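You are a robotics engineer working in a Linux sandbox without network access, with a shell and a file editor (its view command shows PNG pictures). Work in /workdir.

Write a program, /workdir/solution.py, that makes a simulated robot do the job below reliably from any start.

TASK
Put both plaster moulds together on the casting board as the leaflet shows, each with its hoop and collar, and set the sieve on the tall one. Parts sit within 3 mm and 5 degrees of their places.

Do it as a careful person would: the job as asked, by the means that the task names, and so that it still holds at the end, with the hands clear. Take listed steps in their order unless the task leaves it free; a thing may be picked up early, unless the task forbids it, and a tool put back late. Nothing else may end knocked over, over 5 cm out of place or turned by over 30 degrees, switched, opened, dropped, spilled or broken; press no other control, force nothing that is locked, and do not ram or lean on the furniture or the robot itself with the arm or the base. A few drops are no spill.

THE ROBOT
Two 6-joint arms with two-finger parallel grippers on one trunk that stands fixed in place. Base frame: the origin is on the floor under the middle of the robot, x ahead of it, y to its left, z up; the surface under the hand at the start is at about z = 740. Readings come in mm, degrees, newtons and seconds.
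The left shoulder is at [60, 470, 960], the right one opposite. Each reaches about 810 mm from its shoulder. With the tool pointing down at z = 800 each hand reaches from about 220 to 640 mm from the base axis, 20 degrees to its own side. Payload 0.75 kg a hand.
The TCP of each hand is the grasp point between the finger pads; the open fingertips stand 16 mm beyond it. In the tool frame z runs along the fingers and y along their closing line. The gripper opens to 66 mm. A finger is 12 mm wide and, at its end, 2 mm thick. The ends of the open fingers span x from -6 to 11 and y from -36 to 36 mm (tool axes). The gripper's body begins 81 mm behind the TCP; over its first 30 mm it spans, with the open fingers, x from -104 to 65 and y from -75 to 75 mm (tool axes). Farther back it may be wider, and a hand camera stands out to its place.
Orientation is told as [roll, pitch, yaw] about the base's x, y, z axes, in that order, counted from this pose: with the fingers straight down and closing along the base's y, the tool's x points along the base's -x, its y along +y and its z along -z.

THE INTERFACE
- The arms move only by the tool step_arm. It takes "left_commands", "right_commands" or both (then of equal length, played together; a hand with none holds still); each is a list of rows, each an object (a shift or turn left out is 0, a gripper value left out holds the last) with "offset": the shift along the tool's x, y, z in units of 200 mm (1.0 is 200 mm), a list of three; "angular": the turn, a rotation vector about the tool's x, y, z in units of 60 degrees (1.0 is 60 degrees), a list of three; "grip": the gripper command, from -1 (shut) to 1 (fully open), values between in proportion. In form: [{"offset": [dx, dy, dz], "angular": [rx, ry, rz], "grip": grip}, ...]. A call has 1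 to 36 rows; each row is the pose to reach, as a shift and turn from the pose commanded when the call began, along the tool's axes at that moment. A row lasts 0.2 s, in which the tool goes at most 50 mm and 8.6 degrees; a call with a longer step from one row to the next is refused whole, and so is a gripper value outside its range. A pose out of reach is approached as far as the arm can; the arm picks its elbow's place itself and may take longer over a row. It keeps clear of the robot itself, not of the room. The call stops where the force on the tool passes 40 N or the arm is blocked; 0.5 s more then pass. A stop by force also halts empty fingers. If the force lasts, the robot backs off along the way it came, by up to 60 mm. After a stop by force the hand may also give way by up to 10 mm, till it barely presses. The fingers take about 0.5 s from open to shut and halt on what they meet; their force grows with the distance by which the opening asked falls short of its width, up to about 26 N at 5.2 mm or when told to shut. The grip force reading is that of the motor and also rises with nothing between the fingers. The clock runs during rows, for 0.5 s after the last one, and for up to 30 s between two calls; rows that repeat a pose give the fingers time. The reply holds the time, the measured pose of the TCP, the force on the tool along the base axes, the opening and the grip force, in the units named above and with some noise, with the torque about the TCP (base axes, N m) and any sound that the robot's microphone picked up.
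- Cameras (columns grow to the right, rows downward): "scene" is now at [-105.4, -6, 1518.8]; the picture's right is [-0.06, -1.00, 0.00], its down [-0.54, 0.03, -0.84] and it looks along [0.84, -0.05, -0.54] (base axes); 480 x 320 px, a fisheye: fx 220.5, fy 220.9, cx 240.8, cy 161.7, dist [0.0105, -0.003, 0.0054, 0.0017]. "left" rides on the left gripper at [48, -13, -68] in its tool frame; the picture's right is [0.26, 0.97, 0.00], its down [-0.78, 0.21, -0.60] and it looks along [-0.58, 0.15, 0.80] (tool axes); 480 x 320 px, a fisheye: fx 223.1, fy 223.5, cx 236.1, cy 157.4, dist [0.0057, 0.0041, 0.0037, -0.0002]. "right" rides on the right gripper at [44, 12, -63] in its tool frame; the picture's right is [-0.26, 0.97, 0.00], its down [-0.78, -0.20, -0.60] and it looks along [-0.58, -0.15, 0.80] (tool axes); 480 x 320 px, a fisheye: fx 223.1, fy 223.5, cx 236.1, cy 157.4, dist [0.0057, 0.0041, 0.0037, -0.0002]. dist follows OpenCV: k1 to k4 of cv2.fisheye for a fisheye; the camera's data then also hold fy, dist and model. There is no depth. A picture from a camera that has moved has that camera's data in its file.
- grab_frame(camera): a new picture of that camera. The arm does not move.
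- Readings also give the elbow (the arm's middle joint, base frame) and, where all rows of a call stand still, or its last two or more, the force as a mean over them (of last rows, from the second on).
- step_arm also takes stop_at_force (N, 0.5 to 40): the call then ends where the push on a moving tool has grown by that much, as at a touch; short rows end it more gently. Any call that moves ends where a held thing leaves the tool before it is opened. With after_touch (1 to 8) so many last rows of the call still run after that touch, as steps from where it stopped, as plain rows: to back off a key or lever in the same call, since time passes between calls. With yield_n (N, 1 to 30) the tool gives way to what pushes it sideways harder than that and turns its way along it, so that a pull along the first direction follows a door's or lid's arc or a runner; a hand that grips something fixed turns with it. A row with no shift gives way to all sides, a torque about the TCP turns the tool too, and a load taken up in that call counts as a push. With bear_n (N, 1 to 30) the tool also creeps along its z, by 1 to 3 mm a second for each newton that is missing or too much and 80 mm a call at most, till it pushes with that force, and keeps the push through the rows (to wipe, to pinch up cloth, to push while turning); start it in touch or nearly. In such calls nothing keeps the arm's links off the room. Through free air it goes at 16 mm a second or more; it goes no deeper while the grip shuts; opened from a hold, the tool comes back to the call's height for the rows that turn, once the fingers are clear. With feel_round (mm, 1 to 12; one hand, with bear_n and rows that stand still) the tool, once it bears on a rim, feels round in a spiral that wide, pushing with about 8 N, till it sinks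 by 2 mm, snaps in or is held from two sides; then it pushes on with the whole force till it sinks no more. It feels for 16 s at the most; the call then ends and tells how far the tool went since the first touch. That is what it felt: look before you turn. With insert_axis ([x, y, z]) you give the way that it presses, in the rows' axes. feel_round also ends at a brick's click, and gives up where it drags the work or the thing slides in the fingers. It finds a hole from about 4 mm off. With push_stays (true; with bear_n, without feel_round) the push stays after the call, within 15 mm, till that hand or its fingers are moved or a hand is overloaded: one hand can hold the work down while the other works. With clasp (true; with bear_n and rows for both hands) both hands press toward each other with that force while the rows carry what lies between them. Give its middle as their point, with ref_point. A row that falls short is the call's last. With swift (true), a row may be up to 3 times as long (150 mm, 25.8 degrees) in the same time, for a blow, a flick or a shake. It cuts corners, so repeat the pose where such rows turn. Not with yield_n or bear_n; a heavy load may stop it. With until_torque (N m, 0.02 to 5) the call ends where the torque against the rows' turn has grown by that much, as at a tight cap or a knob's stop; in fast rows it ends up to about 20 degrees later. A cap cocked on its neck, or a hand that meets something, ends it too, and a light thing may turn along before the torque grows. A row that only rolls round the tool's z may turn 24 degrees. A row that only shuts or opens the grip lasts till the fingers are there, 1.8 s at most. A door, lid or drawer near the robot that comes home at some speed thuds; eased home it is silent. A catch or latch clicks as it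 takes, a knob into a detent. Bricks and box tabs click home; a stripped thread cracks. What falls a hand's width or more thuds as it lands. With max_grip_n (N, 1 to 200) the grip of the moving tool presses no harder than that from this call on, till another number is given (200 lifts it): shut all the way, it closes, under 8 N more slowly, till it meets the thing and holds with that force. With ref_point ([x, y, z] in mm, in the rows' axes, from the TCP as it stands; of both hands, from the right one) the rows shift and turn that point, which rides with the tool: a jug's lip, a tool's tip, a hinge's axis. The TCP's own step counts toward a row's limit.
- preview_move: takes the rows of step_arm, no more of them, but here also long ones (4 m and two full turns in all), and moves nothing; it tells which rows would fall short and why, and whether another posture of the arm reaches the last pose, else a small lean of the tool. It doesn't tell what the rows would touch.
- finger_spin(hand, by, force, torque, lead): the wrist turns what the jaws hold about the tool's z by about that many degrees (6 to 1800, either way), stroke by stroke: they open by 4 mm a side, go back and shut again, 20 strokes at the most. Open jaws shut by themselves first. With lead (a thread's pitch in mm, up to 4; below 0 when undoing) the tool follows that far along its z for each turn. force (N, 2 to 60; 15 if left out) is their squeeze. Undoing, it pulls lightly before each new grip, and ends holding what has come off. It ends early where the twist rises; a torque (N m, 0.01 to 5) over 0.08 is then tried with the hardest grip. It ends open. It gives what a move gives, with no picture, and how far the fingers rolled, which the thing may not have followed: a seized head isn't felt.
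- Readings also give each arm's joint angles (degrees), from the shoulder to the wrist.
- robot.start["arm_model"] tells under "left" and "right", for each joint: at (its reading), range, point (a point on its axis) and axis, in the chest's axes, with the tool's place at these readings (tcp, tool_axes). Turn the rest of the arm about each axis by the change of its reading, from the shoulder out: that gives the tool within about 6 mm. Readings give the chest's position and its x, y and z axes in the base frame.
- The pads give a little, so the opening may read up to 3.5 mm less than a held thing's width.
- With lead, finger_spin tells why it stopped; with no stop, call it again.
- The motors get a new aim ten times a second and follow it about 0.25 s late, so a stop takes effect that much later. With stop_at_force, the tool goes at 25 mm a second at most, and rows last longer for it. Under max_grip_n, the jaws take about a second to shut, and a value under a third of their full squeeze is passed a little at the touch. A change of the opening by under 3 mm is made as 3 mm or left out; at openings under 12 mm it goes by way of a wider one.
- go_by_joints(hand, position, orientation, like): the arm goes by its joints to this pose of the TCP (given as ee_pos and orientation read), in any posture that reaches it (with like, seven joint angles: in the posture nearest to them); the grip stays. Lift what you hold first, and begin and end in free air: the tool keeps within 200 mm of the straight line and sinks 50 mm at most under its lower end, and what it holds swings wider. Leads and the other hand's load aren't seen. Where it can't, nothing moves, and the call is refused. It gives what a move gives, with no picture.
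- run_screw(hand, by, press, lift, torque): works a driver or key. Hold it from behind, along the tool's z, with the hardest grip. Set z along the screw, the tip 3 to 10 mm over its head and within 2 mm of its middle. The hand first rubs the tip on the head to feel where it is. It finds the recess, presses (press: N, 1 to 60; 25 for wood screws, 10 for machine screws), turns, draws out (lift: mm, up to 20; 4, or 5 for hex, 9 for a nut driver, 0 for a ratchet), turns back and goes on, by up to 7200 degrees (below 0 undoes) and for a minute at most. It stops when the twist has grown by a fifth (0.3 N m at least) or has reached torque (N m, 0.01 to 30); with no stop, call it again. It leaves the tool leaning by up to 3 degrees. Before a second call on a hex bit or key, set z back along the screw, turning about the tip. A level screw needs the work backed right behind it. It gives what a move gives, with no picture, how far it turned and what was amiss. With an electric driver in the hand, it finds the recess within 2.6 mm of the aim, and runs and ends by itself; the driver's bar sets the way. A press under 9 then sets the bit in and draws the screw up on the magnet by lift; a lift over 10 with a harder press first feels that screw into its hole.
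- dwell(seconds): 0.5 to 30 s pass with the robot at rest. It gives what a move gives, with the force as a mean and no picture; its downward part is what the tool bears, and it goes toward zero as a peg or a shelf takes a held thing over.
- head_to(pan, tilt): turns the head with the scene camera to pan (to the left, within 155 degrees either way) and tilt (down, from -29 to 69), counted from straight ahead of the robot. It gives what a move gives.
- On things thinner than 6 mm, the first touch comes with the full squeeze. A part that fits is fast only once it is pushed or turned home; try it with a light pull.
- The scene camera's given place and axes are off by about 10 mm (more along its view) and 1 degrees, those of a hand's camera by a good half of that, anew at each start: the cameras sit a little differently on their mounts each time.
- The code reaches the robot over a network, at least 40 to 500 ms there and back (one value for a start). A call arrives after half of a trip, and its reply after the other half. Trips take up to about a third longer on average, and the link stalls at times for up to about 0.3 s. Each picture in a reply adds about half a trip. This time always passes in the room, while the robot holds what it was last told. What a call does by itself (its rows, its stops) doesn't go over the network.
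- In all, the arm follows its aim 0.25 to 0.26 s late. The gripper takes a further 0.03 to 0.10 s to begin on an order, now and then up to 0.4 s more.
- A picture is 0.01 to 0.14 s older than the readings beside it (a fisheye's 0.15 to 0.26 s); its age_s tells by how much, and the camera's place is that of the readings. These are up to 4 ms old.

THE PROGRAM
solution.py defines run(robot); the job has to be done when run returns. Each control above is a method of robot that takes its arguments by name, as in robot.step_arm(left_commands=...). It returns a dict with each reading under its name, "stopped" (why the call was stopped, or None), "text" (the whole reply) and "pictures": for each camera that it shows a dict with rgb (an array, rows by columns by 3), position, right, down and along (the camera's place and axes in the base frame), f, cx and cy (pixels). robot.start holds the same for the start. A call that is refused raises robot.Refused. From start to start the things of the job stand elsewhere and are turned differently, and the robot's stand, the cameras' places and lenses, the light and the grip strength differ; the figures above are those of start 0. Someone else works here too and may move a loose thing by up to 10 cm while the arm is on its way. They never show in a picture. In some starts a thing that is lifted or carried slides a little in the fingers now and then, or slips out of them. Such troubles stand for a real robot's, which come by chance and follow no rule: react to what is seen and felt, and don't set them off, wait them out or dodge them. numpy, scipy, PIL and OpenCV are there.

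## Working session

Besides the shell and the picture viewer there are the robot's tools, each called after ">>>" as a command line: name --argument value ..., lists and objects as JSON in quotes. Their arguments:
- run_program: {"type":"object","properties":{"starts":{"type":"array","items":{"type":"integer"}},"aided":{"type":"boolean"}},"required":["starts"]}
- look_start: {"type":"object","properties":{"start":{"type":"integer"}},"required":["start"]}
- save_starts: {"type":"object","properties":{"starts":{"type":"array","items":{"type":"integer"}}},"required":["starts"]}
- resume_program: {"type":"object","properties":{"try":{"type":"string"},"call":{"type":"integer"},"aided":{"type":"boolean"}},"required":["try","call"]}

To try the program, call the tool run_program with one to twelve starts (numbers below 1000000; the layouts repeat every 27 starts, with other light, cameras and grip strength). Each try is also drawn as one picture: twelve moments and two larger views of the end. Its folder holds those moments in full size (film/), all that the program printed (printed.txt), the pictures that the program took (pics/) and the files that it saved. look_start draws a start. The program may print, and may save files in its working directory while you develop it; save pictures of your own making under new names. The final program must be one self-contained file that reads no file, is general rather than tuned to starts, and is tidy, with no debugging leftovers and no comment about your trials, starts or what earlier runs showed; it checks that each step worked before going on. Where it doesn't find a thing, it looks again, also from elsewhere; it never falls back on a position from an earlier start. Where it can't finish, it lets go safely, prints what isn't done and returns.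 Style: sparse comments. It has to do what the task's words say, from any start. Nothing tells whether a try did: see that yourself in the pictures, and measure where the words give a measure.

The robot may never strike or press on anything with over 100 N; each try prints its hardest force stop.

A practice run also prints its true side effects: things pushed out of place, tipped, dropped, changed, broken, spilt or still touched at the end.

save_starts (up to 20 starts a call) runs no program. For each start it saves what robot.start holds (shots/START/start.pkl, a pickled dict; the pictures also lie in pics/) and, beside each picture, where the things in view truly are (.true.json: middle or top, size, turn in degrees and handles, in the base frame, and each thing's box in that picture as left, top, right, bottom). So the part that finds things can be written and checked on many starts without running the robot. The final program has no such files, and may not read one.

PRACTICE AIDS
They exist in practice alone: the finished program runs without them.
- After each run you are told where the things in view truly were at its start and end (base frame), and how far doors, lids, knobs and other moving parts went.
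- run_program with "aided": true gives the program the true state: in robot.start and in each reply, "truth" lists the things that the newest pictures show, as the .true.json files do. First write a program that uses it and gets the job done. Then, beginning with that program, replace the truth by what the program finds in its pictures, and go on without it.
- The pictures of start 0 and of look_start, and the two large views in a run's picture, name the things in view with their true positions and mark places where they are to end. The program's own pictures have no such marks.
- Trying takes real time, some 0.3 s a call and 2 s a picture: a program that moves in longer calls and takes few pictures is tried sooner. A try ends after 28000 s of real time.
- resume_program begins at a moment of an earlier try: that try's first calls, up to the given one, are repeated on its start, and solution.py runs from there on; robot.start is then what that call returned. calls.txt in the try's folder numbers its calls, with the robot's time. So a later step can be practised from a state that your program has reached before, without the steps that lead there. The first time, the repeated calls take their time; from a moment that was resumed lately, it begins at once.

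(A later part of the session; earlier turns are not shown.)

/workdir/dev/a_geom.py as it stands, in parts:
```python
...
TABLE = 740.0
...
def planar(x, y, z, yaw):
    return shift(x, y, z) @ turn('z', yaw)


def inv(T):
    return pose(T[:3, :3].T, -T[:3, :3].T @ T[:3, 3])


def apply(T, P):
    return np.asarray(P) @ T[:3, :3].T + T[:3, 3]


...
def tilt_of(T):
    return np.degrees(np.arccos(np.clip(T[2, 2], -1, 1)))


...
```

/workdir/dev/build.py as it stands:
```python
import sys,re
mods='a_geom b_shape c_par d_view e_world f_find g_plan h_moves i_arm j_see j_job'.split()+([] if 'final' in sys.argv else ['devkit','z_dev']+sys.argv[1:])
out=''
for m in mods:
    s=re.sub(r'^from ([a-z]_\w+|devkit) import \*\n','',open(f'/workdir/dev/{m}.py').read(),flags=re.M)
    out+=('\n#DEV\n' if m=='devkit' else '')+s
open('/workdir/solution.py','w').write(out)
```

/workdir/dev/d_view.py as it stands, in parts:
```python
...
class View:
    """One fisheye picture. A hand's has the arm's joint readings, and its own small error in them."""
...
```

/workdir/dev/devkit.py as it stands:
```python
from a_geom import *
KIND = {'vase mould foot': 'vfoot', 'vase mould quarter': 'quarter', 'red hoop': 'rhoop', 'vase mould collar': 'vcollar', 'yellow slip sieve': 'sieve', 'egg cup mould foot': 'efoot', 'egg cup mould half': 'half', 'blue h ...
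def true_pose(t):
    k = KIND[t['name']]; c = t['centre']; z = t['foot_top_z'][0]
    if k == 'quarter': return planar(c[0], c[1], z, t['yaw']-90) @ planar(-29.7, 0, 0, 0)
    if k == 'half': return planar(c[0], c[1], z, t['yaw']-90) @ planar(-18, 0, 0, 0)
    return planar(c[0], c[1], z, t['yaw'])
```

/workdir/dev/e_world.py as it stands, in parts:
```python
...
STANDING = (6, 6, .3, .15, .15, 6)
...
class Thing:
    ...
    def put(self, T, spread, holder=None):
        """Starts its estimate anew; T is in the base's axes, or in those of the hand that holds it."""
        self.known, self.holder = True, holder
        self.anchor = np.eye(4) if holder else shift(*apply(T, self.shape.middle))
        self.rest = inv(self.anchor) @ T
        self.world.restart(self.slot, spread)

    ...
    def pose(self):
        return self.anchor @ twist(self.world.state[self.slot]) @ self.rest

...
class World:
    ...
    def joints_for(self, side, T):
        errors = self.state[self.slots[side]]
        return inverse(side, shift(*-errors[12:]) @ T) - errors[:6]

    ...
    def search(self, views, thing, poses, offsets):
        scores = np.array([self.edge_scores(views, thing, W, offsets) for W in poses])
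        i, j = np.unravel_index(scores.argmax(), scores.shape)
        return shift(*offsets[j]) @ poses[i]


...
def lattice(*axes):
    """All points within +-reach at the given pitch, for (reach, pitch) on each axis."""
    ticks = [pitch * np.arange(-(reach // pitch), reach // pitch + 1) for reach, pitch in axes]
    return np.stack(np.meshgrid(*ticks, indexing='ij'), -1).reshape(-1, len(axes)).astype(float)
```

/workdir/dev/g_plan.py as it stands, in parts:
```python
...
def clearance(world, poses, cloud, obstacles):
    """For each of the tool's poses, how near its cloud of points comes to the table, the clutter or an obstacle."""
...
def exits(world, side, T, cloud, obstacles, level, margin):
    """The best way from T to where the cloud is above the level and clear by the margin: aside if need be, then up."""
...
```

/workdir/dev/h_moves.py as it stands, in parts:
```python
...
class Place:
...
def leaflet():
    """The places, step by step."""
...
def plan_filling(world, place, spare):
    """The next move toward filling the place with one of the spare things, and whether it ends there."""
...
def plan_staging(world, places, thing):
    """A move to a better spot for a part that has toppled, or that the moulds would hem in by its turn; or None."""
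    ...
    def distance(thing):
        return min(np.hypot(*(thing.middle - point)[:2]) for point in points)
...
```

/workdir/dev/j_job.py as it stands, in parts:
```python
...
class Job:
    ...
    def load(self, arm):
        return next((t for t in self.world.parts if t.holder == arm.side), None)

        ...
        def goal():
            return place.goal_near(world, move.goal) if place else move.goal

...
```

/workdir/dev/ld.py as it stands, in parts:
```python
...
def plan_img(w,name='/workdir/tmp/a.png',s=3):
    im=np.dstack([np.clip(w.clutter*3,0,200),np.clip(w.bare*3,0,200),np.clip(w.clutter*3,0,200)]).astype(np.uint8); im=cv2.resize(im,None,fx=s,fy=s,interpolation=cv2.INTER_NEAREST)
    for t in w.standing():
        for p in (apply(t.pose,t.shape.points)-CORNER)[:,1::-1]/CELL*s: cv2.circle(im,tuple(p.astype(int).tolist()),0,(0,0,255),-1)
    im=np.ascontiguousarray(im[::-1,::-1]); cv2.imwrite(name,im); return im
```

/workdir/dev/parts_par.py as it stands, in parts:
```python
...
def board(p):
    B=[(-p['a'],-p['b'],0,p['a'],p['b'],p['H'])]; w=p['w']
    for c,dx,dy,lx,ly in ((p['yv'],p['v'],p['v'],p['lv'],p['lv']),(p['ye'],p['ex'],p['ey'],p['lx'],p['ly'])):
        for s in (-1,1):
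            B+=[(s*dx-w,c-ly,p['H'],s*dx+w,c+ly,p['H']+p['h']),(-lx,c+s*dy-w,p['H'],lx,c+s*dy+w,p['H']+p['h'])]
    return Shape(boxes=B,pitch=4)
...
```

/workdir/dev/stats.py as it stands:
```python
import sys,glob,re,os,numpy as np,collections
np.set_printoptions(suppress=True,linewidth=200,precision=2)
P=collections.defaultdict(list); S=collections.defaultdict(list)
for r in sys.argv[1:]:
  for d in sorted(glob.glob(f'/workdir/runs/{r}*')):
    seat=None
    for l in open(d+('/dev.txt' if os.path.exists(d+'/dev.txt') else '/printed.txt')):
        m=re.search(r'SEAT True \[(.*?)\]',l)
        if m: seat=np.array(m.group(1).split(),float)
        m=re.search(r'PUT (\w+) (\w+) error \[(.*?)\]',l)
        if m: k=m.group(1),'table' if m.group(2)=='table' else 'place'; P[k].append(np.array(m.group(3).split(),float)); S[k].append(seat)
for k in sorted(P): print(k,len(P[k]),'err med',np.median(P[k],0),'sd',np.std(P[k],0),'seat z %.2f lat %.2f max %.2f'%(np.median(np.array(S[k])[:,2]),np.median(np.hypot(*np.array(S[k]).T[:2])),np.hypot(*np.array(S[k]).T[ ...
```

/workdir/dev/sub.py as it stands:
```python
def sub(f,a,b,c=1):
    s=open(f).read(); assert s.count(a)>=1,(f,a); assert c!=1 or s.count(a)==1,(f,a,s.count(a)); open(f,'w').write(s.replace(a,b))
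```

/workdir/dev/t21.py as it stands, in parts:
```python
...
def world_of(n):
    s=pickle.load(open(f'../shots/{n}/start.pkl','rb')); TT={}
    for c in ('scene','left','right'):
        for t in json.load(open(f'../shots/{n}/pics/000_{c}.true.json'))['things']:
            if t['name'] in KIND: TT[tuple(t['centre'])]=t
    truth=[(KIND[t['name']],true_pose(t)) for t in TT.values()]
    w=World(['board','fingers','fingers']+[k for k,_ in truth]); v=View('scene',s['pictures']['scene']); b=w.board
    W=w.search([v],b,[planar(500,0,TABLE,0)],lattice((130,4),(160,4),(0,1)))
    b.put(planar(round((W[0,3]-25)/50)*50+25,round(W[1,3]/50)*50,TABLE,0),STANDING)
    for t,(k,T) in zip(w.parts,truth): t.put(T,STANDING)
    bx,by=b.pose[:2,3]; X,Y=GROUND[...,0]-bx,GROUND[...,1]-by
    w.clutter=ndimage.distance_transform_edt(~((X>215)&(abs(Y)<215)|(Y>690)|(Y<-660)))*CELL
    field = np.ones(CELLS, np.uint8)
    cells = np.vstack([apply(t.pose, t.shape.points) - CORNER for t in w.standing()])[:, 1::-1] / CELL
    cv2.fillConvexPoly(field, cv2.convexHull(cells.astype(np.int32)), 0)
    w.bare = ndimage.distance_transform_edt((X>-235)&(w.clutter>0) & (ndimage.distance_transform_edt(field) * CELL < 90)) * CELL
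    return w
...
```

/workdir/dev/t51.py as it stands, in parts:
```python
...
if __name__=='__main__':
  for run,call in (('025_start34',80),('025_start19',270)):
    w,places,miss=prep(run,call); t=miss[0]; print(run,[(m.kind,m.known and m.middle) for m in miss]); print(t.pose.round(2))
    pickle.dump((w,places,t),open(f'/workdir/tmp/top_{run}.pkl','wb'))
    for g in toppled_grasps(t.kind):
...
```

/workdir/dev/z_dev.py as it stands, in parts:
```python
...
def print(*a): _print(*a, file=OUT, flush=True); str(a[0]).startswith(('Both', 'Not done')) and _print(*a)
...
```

```bash
cd /workdir/dev; export OMP_NUM_THREADS=1 OPENBLAS_NUM_THREADS=1; time timeout 570 python3 t21.py $(seq 0 26) 2>&1 | cut -c1-420
```

```text
 0 [475.  50.] 13  vf:l5/2.3v31 ef:r20/3.1v22 ha:r15/1.7v22 ha:r15/2.1v22 qu:l10/0.8v31 qu:l10/0.7v31 qu:l0/0.8v31 qu:l5/1.1v30 bh:r10/3.7v22 rh:[via l15/5.4]l5/1.8v31 ec:r25/3.3v22 vc:l10/1.8v31 si:[via r5/2.7]l10/1.0v20 28s
 1 [525.  50.] 13  STAGE qu:l35c/8.0 vf:l10/2.8v31 ef:r20/4.8v22 ha:r20/3.3v12 ha:r25/2.6v22 qu:l20/1.7v20 qu:l15/1.4v21 qu:l5/1.5v31 qu:l20/1.5v30 bh:[via r20/5.8]r20/2.7v12 rh:l10/2.8v20 ec:r25/3.7v12 vc:l15/2.1v20 si:[via r5/2.9]l15/1.4v20 21s
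 2 [475.  50.] 13  vf:l5/2.4v31 ef:r15/3.2v22 ha:r20/2.7v22 ha:l25/2.8v22 qu:l10/1.4v31 qu:l5/1.3v31 qu:l5/0.7v31 qu:l0/0.8v30 bh:r10/3.0v22 rh:l5/1.3v31 ec:r20/3.0v22 vc:l0/1.6v31 si:[via r25/4.3]l10/1.0v20 16s
 3 [475. -50.] 13  vf:l20/3.2v22 ef:r5/2.0v13 ha:r10/1.6v13 ha:r0/0.6v13 qu:l25/2.9v22 qu:r25/2.2v22 qu:l15/1.1v22 qu:l15/2.3v22 bh:r0/2.0v13 rh:l15/3.2v22 ec:r15/2.4v13 vc:l20/2.4v22 si:r30/2.8v22 8s
 4 [525. -50.] 13  vf:l30/4.7v22 ef:r15/2.7v03 ha:r10/1.8v02 ha:r5/1.6v13 qu:l35/4.3v21 qu:l35/3.7v22 qu:l25/2.9v22 qu:[via l5/4.0]l25/2.8v21 bh:r15/2.2v02 rh:l25/2.8v22 ec:r10/2.5v02 vc:l30/3.1v21 si:r35/4.1v21 9s
 5 [575.   0.] 13  vf:l25/4.4v21 ef:r30/5.1v02 ha:r25/2.8v02 ha:r25/2.5v12 qu:l40/4.2v10 qu:l30/3.8v11 qu:l25/3.0v21 qu:l25/4.2v20 bh:[via r15/5.4]r30/3.5v02 rh:l30/4.8v20 ec:r25/3.8v02 vc:l30/3.3v10 si:[via r10/4.3]l30/3.1v10 13s
 6 [475.   0.] 13  vf:l15/3.3v31 ef:r10/2.4v13 ha:r10/2.1v12 ha:r5/0.6v13 qu:l15/2.0v21 qu:l15/1.5v22 qu:l5/0.9v31 qu:l5/1.7v31 bh:[via r25/4.7]r5/1.6v13 rh:l5/1.7v21 ec:r30/3.8v12 vc:l10/1.9v21 si:r40/4.2v21 16s
 7 [475.   0.] 13  STAGE qu:l35c/7.0 vf:l10/2.6v31 ef:r10/2.2v13 ha:r10/0.9v12 ha:r5/1.0v13 qu:l20/1.6v21 qu:l15/2.1v22 qu:l10/1.1v31 qu:l5/1.0v31 bh:r0/3.0v13 rh:l5/1.8v21 ec:r15/2.6v12 vc:l5/1.8v21 si:r40/4.2v21 15s
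 8 [575.  50.] 13  vf:l25/4.1v20 ef:r30/5.6v12 ha:r30/4.0v11 ha:r30/4.3v12 qu:l30/4.2v20 qu:l20/3.6v20 qu:l15/3.2v20 qu:l20/1.9v20 bh:r40/6.2v11 rh:l25/3.2v20 ec:r35/5.1v11 vc:l20/2.5v20 si:[via r10/3.5]l25/2.3v20 12s
 9 [525.  50.] 13  vf:l10/2.7v31 ef:r25/3.8v22 ha:[via r0/3.9]r25/2.7v12 ha:FAIL qu:l20/1.7v20 qu:l20/1.4v21 qu:l5/1.1v31 qu:l5/2.0v30 bh:r30/5.1v12 rh:[via l20/4.5]l10/1.7v20 ec:r25/3.7v12 vc:l15/2.2v20 si:[via r10/3.1]l15/1.4v20 150s
10 [475.   0.] 13  vf:l10/2.6v31 ef:r5/2.8v13 ha:r10/2.0v12 ha:r15/1.7v13 qu:l25/1.8v21 qu:l15/1.9v22 qu:l5/0.7v31 qu:l5/1.4v31 bh:r5/2.1v13 rh:l5/2.1v21 ec:r30/4.3v12 vc:l15/2.5v21 si:r40/4.0v21 7s
11 [525.   0.] 13  vf:l20/3.3v21 ef:r15/2.9v12 ha:r20/3.3v12 ha:[via r30/4.6]r15/1.4v12 qu:l25/3.1v21 qu:l25/2.4v21 qu:l20/1.2v21 qu:l15/2.1v21 bh:r20/2.5v12 rh:l30/6.0v21 ec:r20/3.2v12 vc:l20/2.4v21 si:[via r5/3.2]l20/2.0v21 11s
12 [475. 100.] 13  STAGE ec:l20/4.5 vf:l5/1.9v30 ef:r25/4.1v22 ha:l15/2.3v22 ha:r20/2.6v22 qu:l5/1.3v30 qu:l5/1.2v31 qu:l0/0.5v30 qu:l0/2.0v30 bh:r15/4.3v22 rh:l10/2.8v30 ec:l20/3.2v22 vc:l0/1.3v30 si:[via r5/2.5]l5/0.8v30 13s
13 [525.   0.] 13  vf:l20/3.4v21 ef:r30/4.7v12 ha:r15/2.0v12 ha:r15/2.3v12 qu:l30/2.4v21 qu:l25/1.9v21 qu:l20/1.4v21 qu:l10/2.9v21 bh:[via r5/4.1]r15/2.2v12 rh:l20/2.4v21 ec:r15/3.0v12 vc:l20/2.4v21 si:[via r10/3.2]l20/2.0v21 13s
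14 [525.  50.] 13  vf:l15/3.0v31 ef:r25/4.5v22 ha:r25/2.6v12 ha:r25/2.2v22 qu:l20/1.6v20 qu:l15/1.9v21 qu:l10/1.0v31 qu:l5/1.1v30 bh:r25/4.7v12 rh:[via l15/5.7]l5/1.6v20 ec:r25/3.6v12 vc:l15/2.0v20 si:[via r10/2.7]l15/1.5v20 19s
15 [525.   0.] 13  vf:l20/3.3v21 ef:r25/4.2v12 ha:r20/1.8v12 ha:r15/1.8v12 qu:l30/3.0v21 qu:l25/2.8v21 qu:l15/1.8v21 qu:l15/2.5v21 bh:r15/3.4v12 rh:l15/3.2v21 ec:r20/3.0v12 vc:l20/2.4v21 si:[via r5/3.2]l20/2.0v21 8s
16 [475.  50.] 13  vf:l10/2.5v31 ef:r15/3.2v22 ha:r15/2.0v22 ha:r10/1.6v22 qu:l10/0.9v31 qu:l10/1.3v31 qu:l0/1.0v31 qu:l0/1.3v30 bh:r10/1.8v22 rh:l5/1.5v31 ec:r20/3.0v22 vc:l0/1.5v31 si:[via r10/2.8]l10/1.0v20 12s
17 [575. -50.] 13  vf:l35/7.0v21 ef:[via r25/4.9]r20/3.2v02 ha:r20/2.2v02 ha:r15/2.4v02 qu:[via l5/7.6]l45/6.4v11 qu:l40/4.7v11 qu:[via l0/5.5]l45/4.3v21 qu:[via l0/5.6]l35/4.4v21 bh:[via r25/6.5]r20/2.6v02 rh:[via l30/7.2]l40/5.8v11 ec:r20/3.2v02 vc:l40/4.5v11 si:[via r10/5.4]l40/4.2v11 22s
18 [475.  50.] 13  vf:l5/2.2v31 ef:r20/3.1v22 ha:r30/4.4v22 ha:[via l40/7.9]l25/2.7v22 qu:l10/1.0v31 qu:l15/0.9v31 qu:l5/0.7v31 qu:l0/1.5v30 bh:r15/3.3v22 rh:l0/2.5v31 ec:r15/2.8v22 vc:l0/1.6v31 si:[via r15/3.1]l10/1.0v20 16s
19 [475. -50.] 13  vf:l20/3.1v22 ef:r10/2.3v13 ha:r5/1.6v13 ha:r5/0.8v13 qu:l25/2.7v22 qu:l30/2.5v22 qu:l10/2.3v22 qu:l15/2.7v22 bh:r5/1.8v13 rh:l15/1.9v22 ec:r0/2.2v13 vc:l20/2.4v22 si:r30/2.9v22 12s
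20 [475. -50.] 13  vf:l20/3.2v22 ef:r5/2.0v13 ha:r10/0.9v13 ha:r0/0.5v13 qu:l25/2.8v22 qu:r25/2.9v22 qu:l15/2.0v22 qu:[via r0/2.6]l15/1.4v22 bh:r5/1.9v13 rh:l5/3.4v22 ec:r25/4.0v13 vc:l20/2.4v22 si:r30/3.0v22 7s
21 [575.   0.] 13  vf:l25/4.9v21 ef:r25/3.9v02 ha:r25/3.3v02 ha:r25/2.8v12 qu:l35/5.0v10 qu:l30/3.4v11 qu:l25/3.0v21 qu:l25/3.4v20 bh:[via r10/4.7]r30/3.5v02 rh:l30/3.8v20 ec:r25/3.8v02 vc:l30/3.3v10 si:[via r10/4.3]l30/3.1v10 12s
22 [475. -50.] 13  vf:l20/3.3v22 ef:r10/2.4v13 ha:r5/1.2v13 ha:r20/2.2v13 qu:l20/2.8v22 qu:l20/3.3v22 qu:l20/1.5v22 qu:l15/1.4v22 bh:r5/1.5v13 rh:l10/2.3v22 ec:r5/2.0v13 vc:l20/2.7v22 si:r30/3.0v22 11s
23 [475.   0.] 13  vf:l20/3.1v31 ef:r15/2.7v13 ha:r10/1.3v12 ha:r0/1.2v13 qu:l20/1.6v21 qu:l20/1.5v22 qu:l10/1.0v31 qu:l5/1.5v31 bh:r5/1.6v13 rh:l5/1.7v21 ec:r10/2.4v12 vc:l10/1.7v21 si:r40/4.2v21 13s
24 [525.  50.] 13  vf:l10/2.7v31 ef:r25/3.7v22 ha:r20/3.5v12 ha:r20/2.3v22 qu:l20/2.4v20 qu:l20/2.0v21 qu:l5/1.2v31 qu:l5/2.0v30 bh:[via r10/4.0]r20/2.8v12 rh:l0/2.9v20 ec:r25/3.7v12 vc:l15/2.0v20 si:[via r15/3.0]l15/1.4v20 14s
efoot [ 742. -290.  756.] -116 goals [(array([ 525., -130.,  756.]), 90), (array([ 525., -130.,  756.]), -90)]
  left take (0, 0, '') put (0, 0, '') both (0, 0, '')
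  right take (10, np.int64(2), '3.5/45 3.7/50 inf/35 inf/40 inf/40') put (270, np.int64(242), '0.2/15 0.2/15 0.2/15 0.2/15 0.2/20') both (1, np.int64(1), '9.2/50')
half [614. 148. 770.] -43 goals [(array([525., -30., 772.]), 180)]
  left take (62, np.int64(48), '0.5/35 0.5/35 0.5/40 0.6/30 0.6/30') put (24, np.int64(19), '0.8/35 0.9/40 1.2/35 1.2/40 1.3/30') both (0, 0, '')
  right take (0, 0, '') put (63, np.int64(51), '0.4/25 0.4/25 0.4/25 0.4/30 0.4/30') both (0, 0, '')
25 [525. 100.] 13  vf:l10/2.2v30 ef:[via r20/6.3]r30/5.1v22 ha:l25/3.3v22 ha:l25/2.8v22 qu:l15/1.3v20 qu:l10/1.1v30 qu:l5/0.5v30 qu:l5/1.7v30 bh:[via r0/5.2]r35/4.0v22 rh:l10/2.2v30 ec:r35/4.9v22 vc:l0/1.8v20 si:l30/3.6v20 21s
26 [525. -50.] 13  vf:l30/4.3v22 ef:FAIL ha:r20/1.7v02 ha:r5/1.0v13 qu:l40/3.6v21 qu:l30/4.5v22 qu:l25/3.9v22 qu:l25/3.4v21 bh:[via r15/5.7]r10/1.9v02 rh:[via l0/3.9]l25/2.7v22 ec:r10/2.3v02 vc:l30/3.1v21 si:r35/3.8v21 17s
real	4m22.397s
user	8m37.864s
sys	0m0.859s
```

```bash
cd /workdir/dev; export OMP_NUM_THREADS=1 OPENBLAS_NUM_THREADS=1; cat > t52.py <<'E'
from t21 import *
import h_moves,g_plan
from ld import plan_img
n=int(sys.argv[1]); w=world_of(n); places=[p for st in leaflet() for p in st]
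for p in places:
    cand=[t for t in w.parts if t.kind==p.kind and all(t is not q.thing for q in places)]
    if places.index(p)==int(sys.argv[2]): break
    for _ in range(3):
        m,final=plan_filling(w,p,cand); m.thing.put(m.goal,STANDING)
        if final: p.thing=m.thing; break
t=cand[0]; print(t.kind,t.middle); plan_img(w)
_r=h_moves.route
def route(world,side,a,b,cloud,obs,*k):
    t0=time.time(); r=_r(world,side,a,b,cloud,obs,*k); print('route',side,a[:3,3],w.joints_for(side,a),b[:3,3],r is not None,'%.1f'%(time.time()-t0),[[exits(world,side,T,cloud,obs,lv,2) is not None for lv in (20,50,80,110,140)] for T in (a,b)],clearance(w,[a,b],cloud,obs)); 
    if r is None:
        route.n+=1
        if route.n>5: sys.exit()
    return r
route.n=0
h_moves.route=route
print(plan_filling(w,p,cand))
E
python3 t52.py 26 1; python3 t52.py 9 3
```

```text
efoot [ 742.  -290.   755.9]
route right [ 734.6 -295.   789.1] [  9.3  71.4  46.5  52.8  23.7 -66.8] [ 520.5 -137.8  804.1] False 0.7 [[False, False, False, False, False], [True, True, True, True, True]] [-8.   7.7]
route right [ 733.9 -295.5  788. ] [  9.7  72.4  41.9  37.4  28.6 128.4] [ 452.  -461.8  788. ] False 0.7 [[False, False, False, False, False], [True, True, True, True, True]] [-8. 16.]
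route right [ 734.6 -295.   789.1] [  9.3  71.4  46.5  52.8  23.7 -66.8] [ 452.  -461.   789.1] False 0.7 [[False, False, False, False, False], [True, True, True, True, True]] [-8. 16.]
(None, False)
half [614.  148.  770.1]
route left [592.  136.8 811.6] [-33.7  69.3  33.    5.9  63.8 157.3] [363.7  -7.7 811.6] False 0.6 [[False, False, False, False, False], [True, True, True, True, True]] [-1.4 16.4]
route left [591.3 137.  811.6] [-34.4  64.9  42.7   8.9  54.  154.6] [364.1  -7.  811.6] False 0.7 [[False, False, False, False, False], [True, True, True, True, True]] [-1.4 16.4]
route left [598.4 135.4 811.6] [-34.6  74.2  23.3   9.4  70.6 141.1] [360.5 -13.4 811.6] False 0.5 [[False, False, False, False, False], [True, True, True, True, True]] [-1.4 16.4]
route left [592.7 136.6 811.5] [-33.1  76.1  18.8   3.5  75.8 159.3] [363.3  -8.3 811.5] False 0.5 [[False, False, False, False, False], [True, True, True, True, True]] [-1.4 16.4]
route left [597.6 135.5 811.6] [-35.7  69.2  34.2  13.8  61.3 137.3] [360.8  15.3 811.6] False 0.6 [[False, False, False, False, False], [True, True, True, True, True]] [-1.4 16.4]
route left [592.  136.8 811.6] [-33.7  69.3  33.    5.9  63.8 157.3] [363.7  20.3 811.6] False 0.6 [[False, False, False, False, False], [True, True, True, True, True]] [-1.4 13.5]
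```

```bash
cd /workdir/dev; python3 - <<'E'
from t21 import *
for n in range(27):
    s=pickle.load(open(f'../shots/{n}/start.pkl','rb')); w=world_of(n); v=View('scene',s['pictures']['scene']); b=w.board
    W=w.search([v],b,[planar(500,0,TABLE,0)],lattice((130,4),(160,4),(0,1)))
    print(n,W[:2,3],b.pose[:2,3],round(float(min(b.shape.distance(apply(inv(b.pose),apply(t.pose,t.shape.points))).min() for t in w.parts)),1))
E
```

```text
0 [496.  56.] [475.  50.] 6.7
1 [512.  44.] [525.  50.] 7.4
2 [464.  60.] [475.  50.] 2.1
3 [484. -44.] [475. -50.] 0.9
4 [528. -60.] [525. -50.] 40.4
5 [572.   0.] [575.   0.] 38.3
6 [464.  -8.] [475.   0.] 10.9
7 [456.   4.] [475.   0.] 1.7
8 [568.  60.] [575.  50.] 29.6
9 [512.  80.] [525.  50.] -6.8
10 [456.   8.] [475.   0.] 4.8
11 [540.  16.] [525.   0.] 1.6
12 [480. 116.] [475. 100.] 13.6
13 [516. -24.] [525.   0.] 35.7
14 [540.  32.] [525.  50.] -7.1
15 [536.   4.] [525.   0.] 25.2
16 [480.  56.] [475.  50.] 8.6
17 [576. -36.] [575. -50.] 32.6
18 [480.  48.] [475.  50.] 20.6
19 [460. -48.] [475. -50.] 40.7
20 [472. -44.] [475. -50.] 10.4
21 [560.   4.] [575.   0.] 19.1
22 [496. -52.] [475. -50.] 4.5
23 [492.  16.] [475.   0.] 24.0
24 [508.  68.] [525.  50.] 21.0
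25 [508. 112.] [525. 100.] 0.7
26 [536. -48.] [525. -50.] 27.6
```

```bash
cd /workdir/dev; export OMP_NUM_THREADS=1 OPENBLAS_NUM_THREADS=1; python3 - <<'E'
from sub import sub
sub('t21.py',"    for t,(k,T) in zip(w.parts,truth): t.put(T,STANDING)\n","""    for t,(k,T) in zip(w.parts,truth): t.put(T,STANDING)
    for x,y in sorted(itertools.product((475,525,575),(-50,0,50,100)),key=lambda p:np.hypot(*(W[:2,3]-p))):
        b.put(planar(x,y,TABLE,0),STANDING)
        if min(b.shape.distance(apply(inv(b.pose),apply(t.pose,t.shape.points))).min() for t in w.parts)>0: break
""")
sub('t21.py',"(X>215)&(abs(Y)<215)","(X>235)&(abs(Y)<180)")
E
timeout 570 python3 t21.py 9 14 26 2>&1 | cut -c1-420; python3 - <<'E'
from ld import *
for run in ('025_start34','025_start19'):
    w,places,t=pickle.load(open(f'/workdir/tmp/top_{run}.pkl','rb'))
    for x in w.things: x.detours=0
    print(run,t.kind,t.middle,tilt_of(t.pose),w.board.pose[:2,3])
    for _ in range(4):
        t0=time.time(); m=plan_staging(w,places,t)
        if not m: print('none',time.time()-t0); break
        print(m.side,'lean at pick',round(np.degrees(np.arccos(-(t.pose@m.grasp.pose)[2,2]))),'at goal',round(np.degrees(np.arccos(-(m.goal@m.grasp.pose)[2,2]))),'w',m.grasp.width,'cost',m.cost,m.goal[:3,3],tilt_of(m.goal),round(time.time()-t0))
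        t.put(m.goal,STANDING)
E
```

```text
 9 [475.  50.] 13  vf:l5/2.3v31 ef:r15/3.0v22 ha:r15/3.6v22 ha:[via l20/3.9]r15/1.1v22 qu:l10/0.9v31 qu:l10/0.8v31 qu:l5/0.8v31 qu:l5/1.1v30 bh:r30/4.8v22 rh:[via l20/4.5]l5/1.5v31 ec:r20/3.1v22 vc:l10/2.0v31 si:[via r10/2.9]l10/1.0v20 31s
14 [575.  50.] 13  vf:l20/3.4v20 ef:r30/5.5v12 ha:r30/3.8v11 ha:r30/3.9v12 qu:l30/3.3v20 qu:l25/2.8v20 qu:l20/1.9v20 qu:l15/2.2v20 bh:[via r15/6.3]r40/5.1v11 rh:[via l15/5.7]l20/3.9v20 ec:r35/4.9v11 vc:l25/2.6v20 si:[via r10/3.5]l25/2.3v20 26s
26 [525. -50.] 13  vf:l30/4.3v22 ef:[via r40/8.1]r15/2.6v03 ha:r20/1.7v02 ha:r5/1.0v13 qu:l40/3.6v21 qu:l30/4.5v22 qu:l25/3.9v22 qu:l25/3.4v21 bh:[via r15/5.7]r10/1.9v02 rh:[via l0/3.9]l25/2.7v22 ec:r10/2.3v02 vc:l30/3.1v21 si:r35/3.8v21 14s
025_start34 quarter [550.9  19.7 770. ] 73.30339052594317 [476.6   3. ]
right lean at pick 35 at goal 40 w 61.583990354263804 cost inf [ 380.7 -229.4  740. ] 0.0 4
none 0.04143214225769043
025_start19 half [ 269.7 -278.3  756.4] 86.28938465311516 [475.3 -49.6]
right lean at pick 4 at goal 13 w 18.75 cost 1.8555139874369053 [ 396.  -281.9  776. ] 90.0 3
right lean at pick 42 at goal 50 w 16.0 cost 2.5404514179994218 [ 436.4 -275.   740. ] 0.0 0
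none 0.03711247444152832
```

```bash
cd /workdir/dev; python3 build.py; python3 -c "
import sys; sys.path.insert(0,'/workdir'); import os; os.chdir('/tmp'); import solution; print('ok')"
```

```text
ok
```

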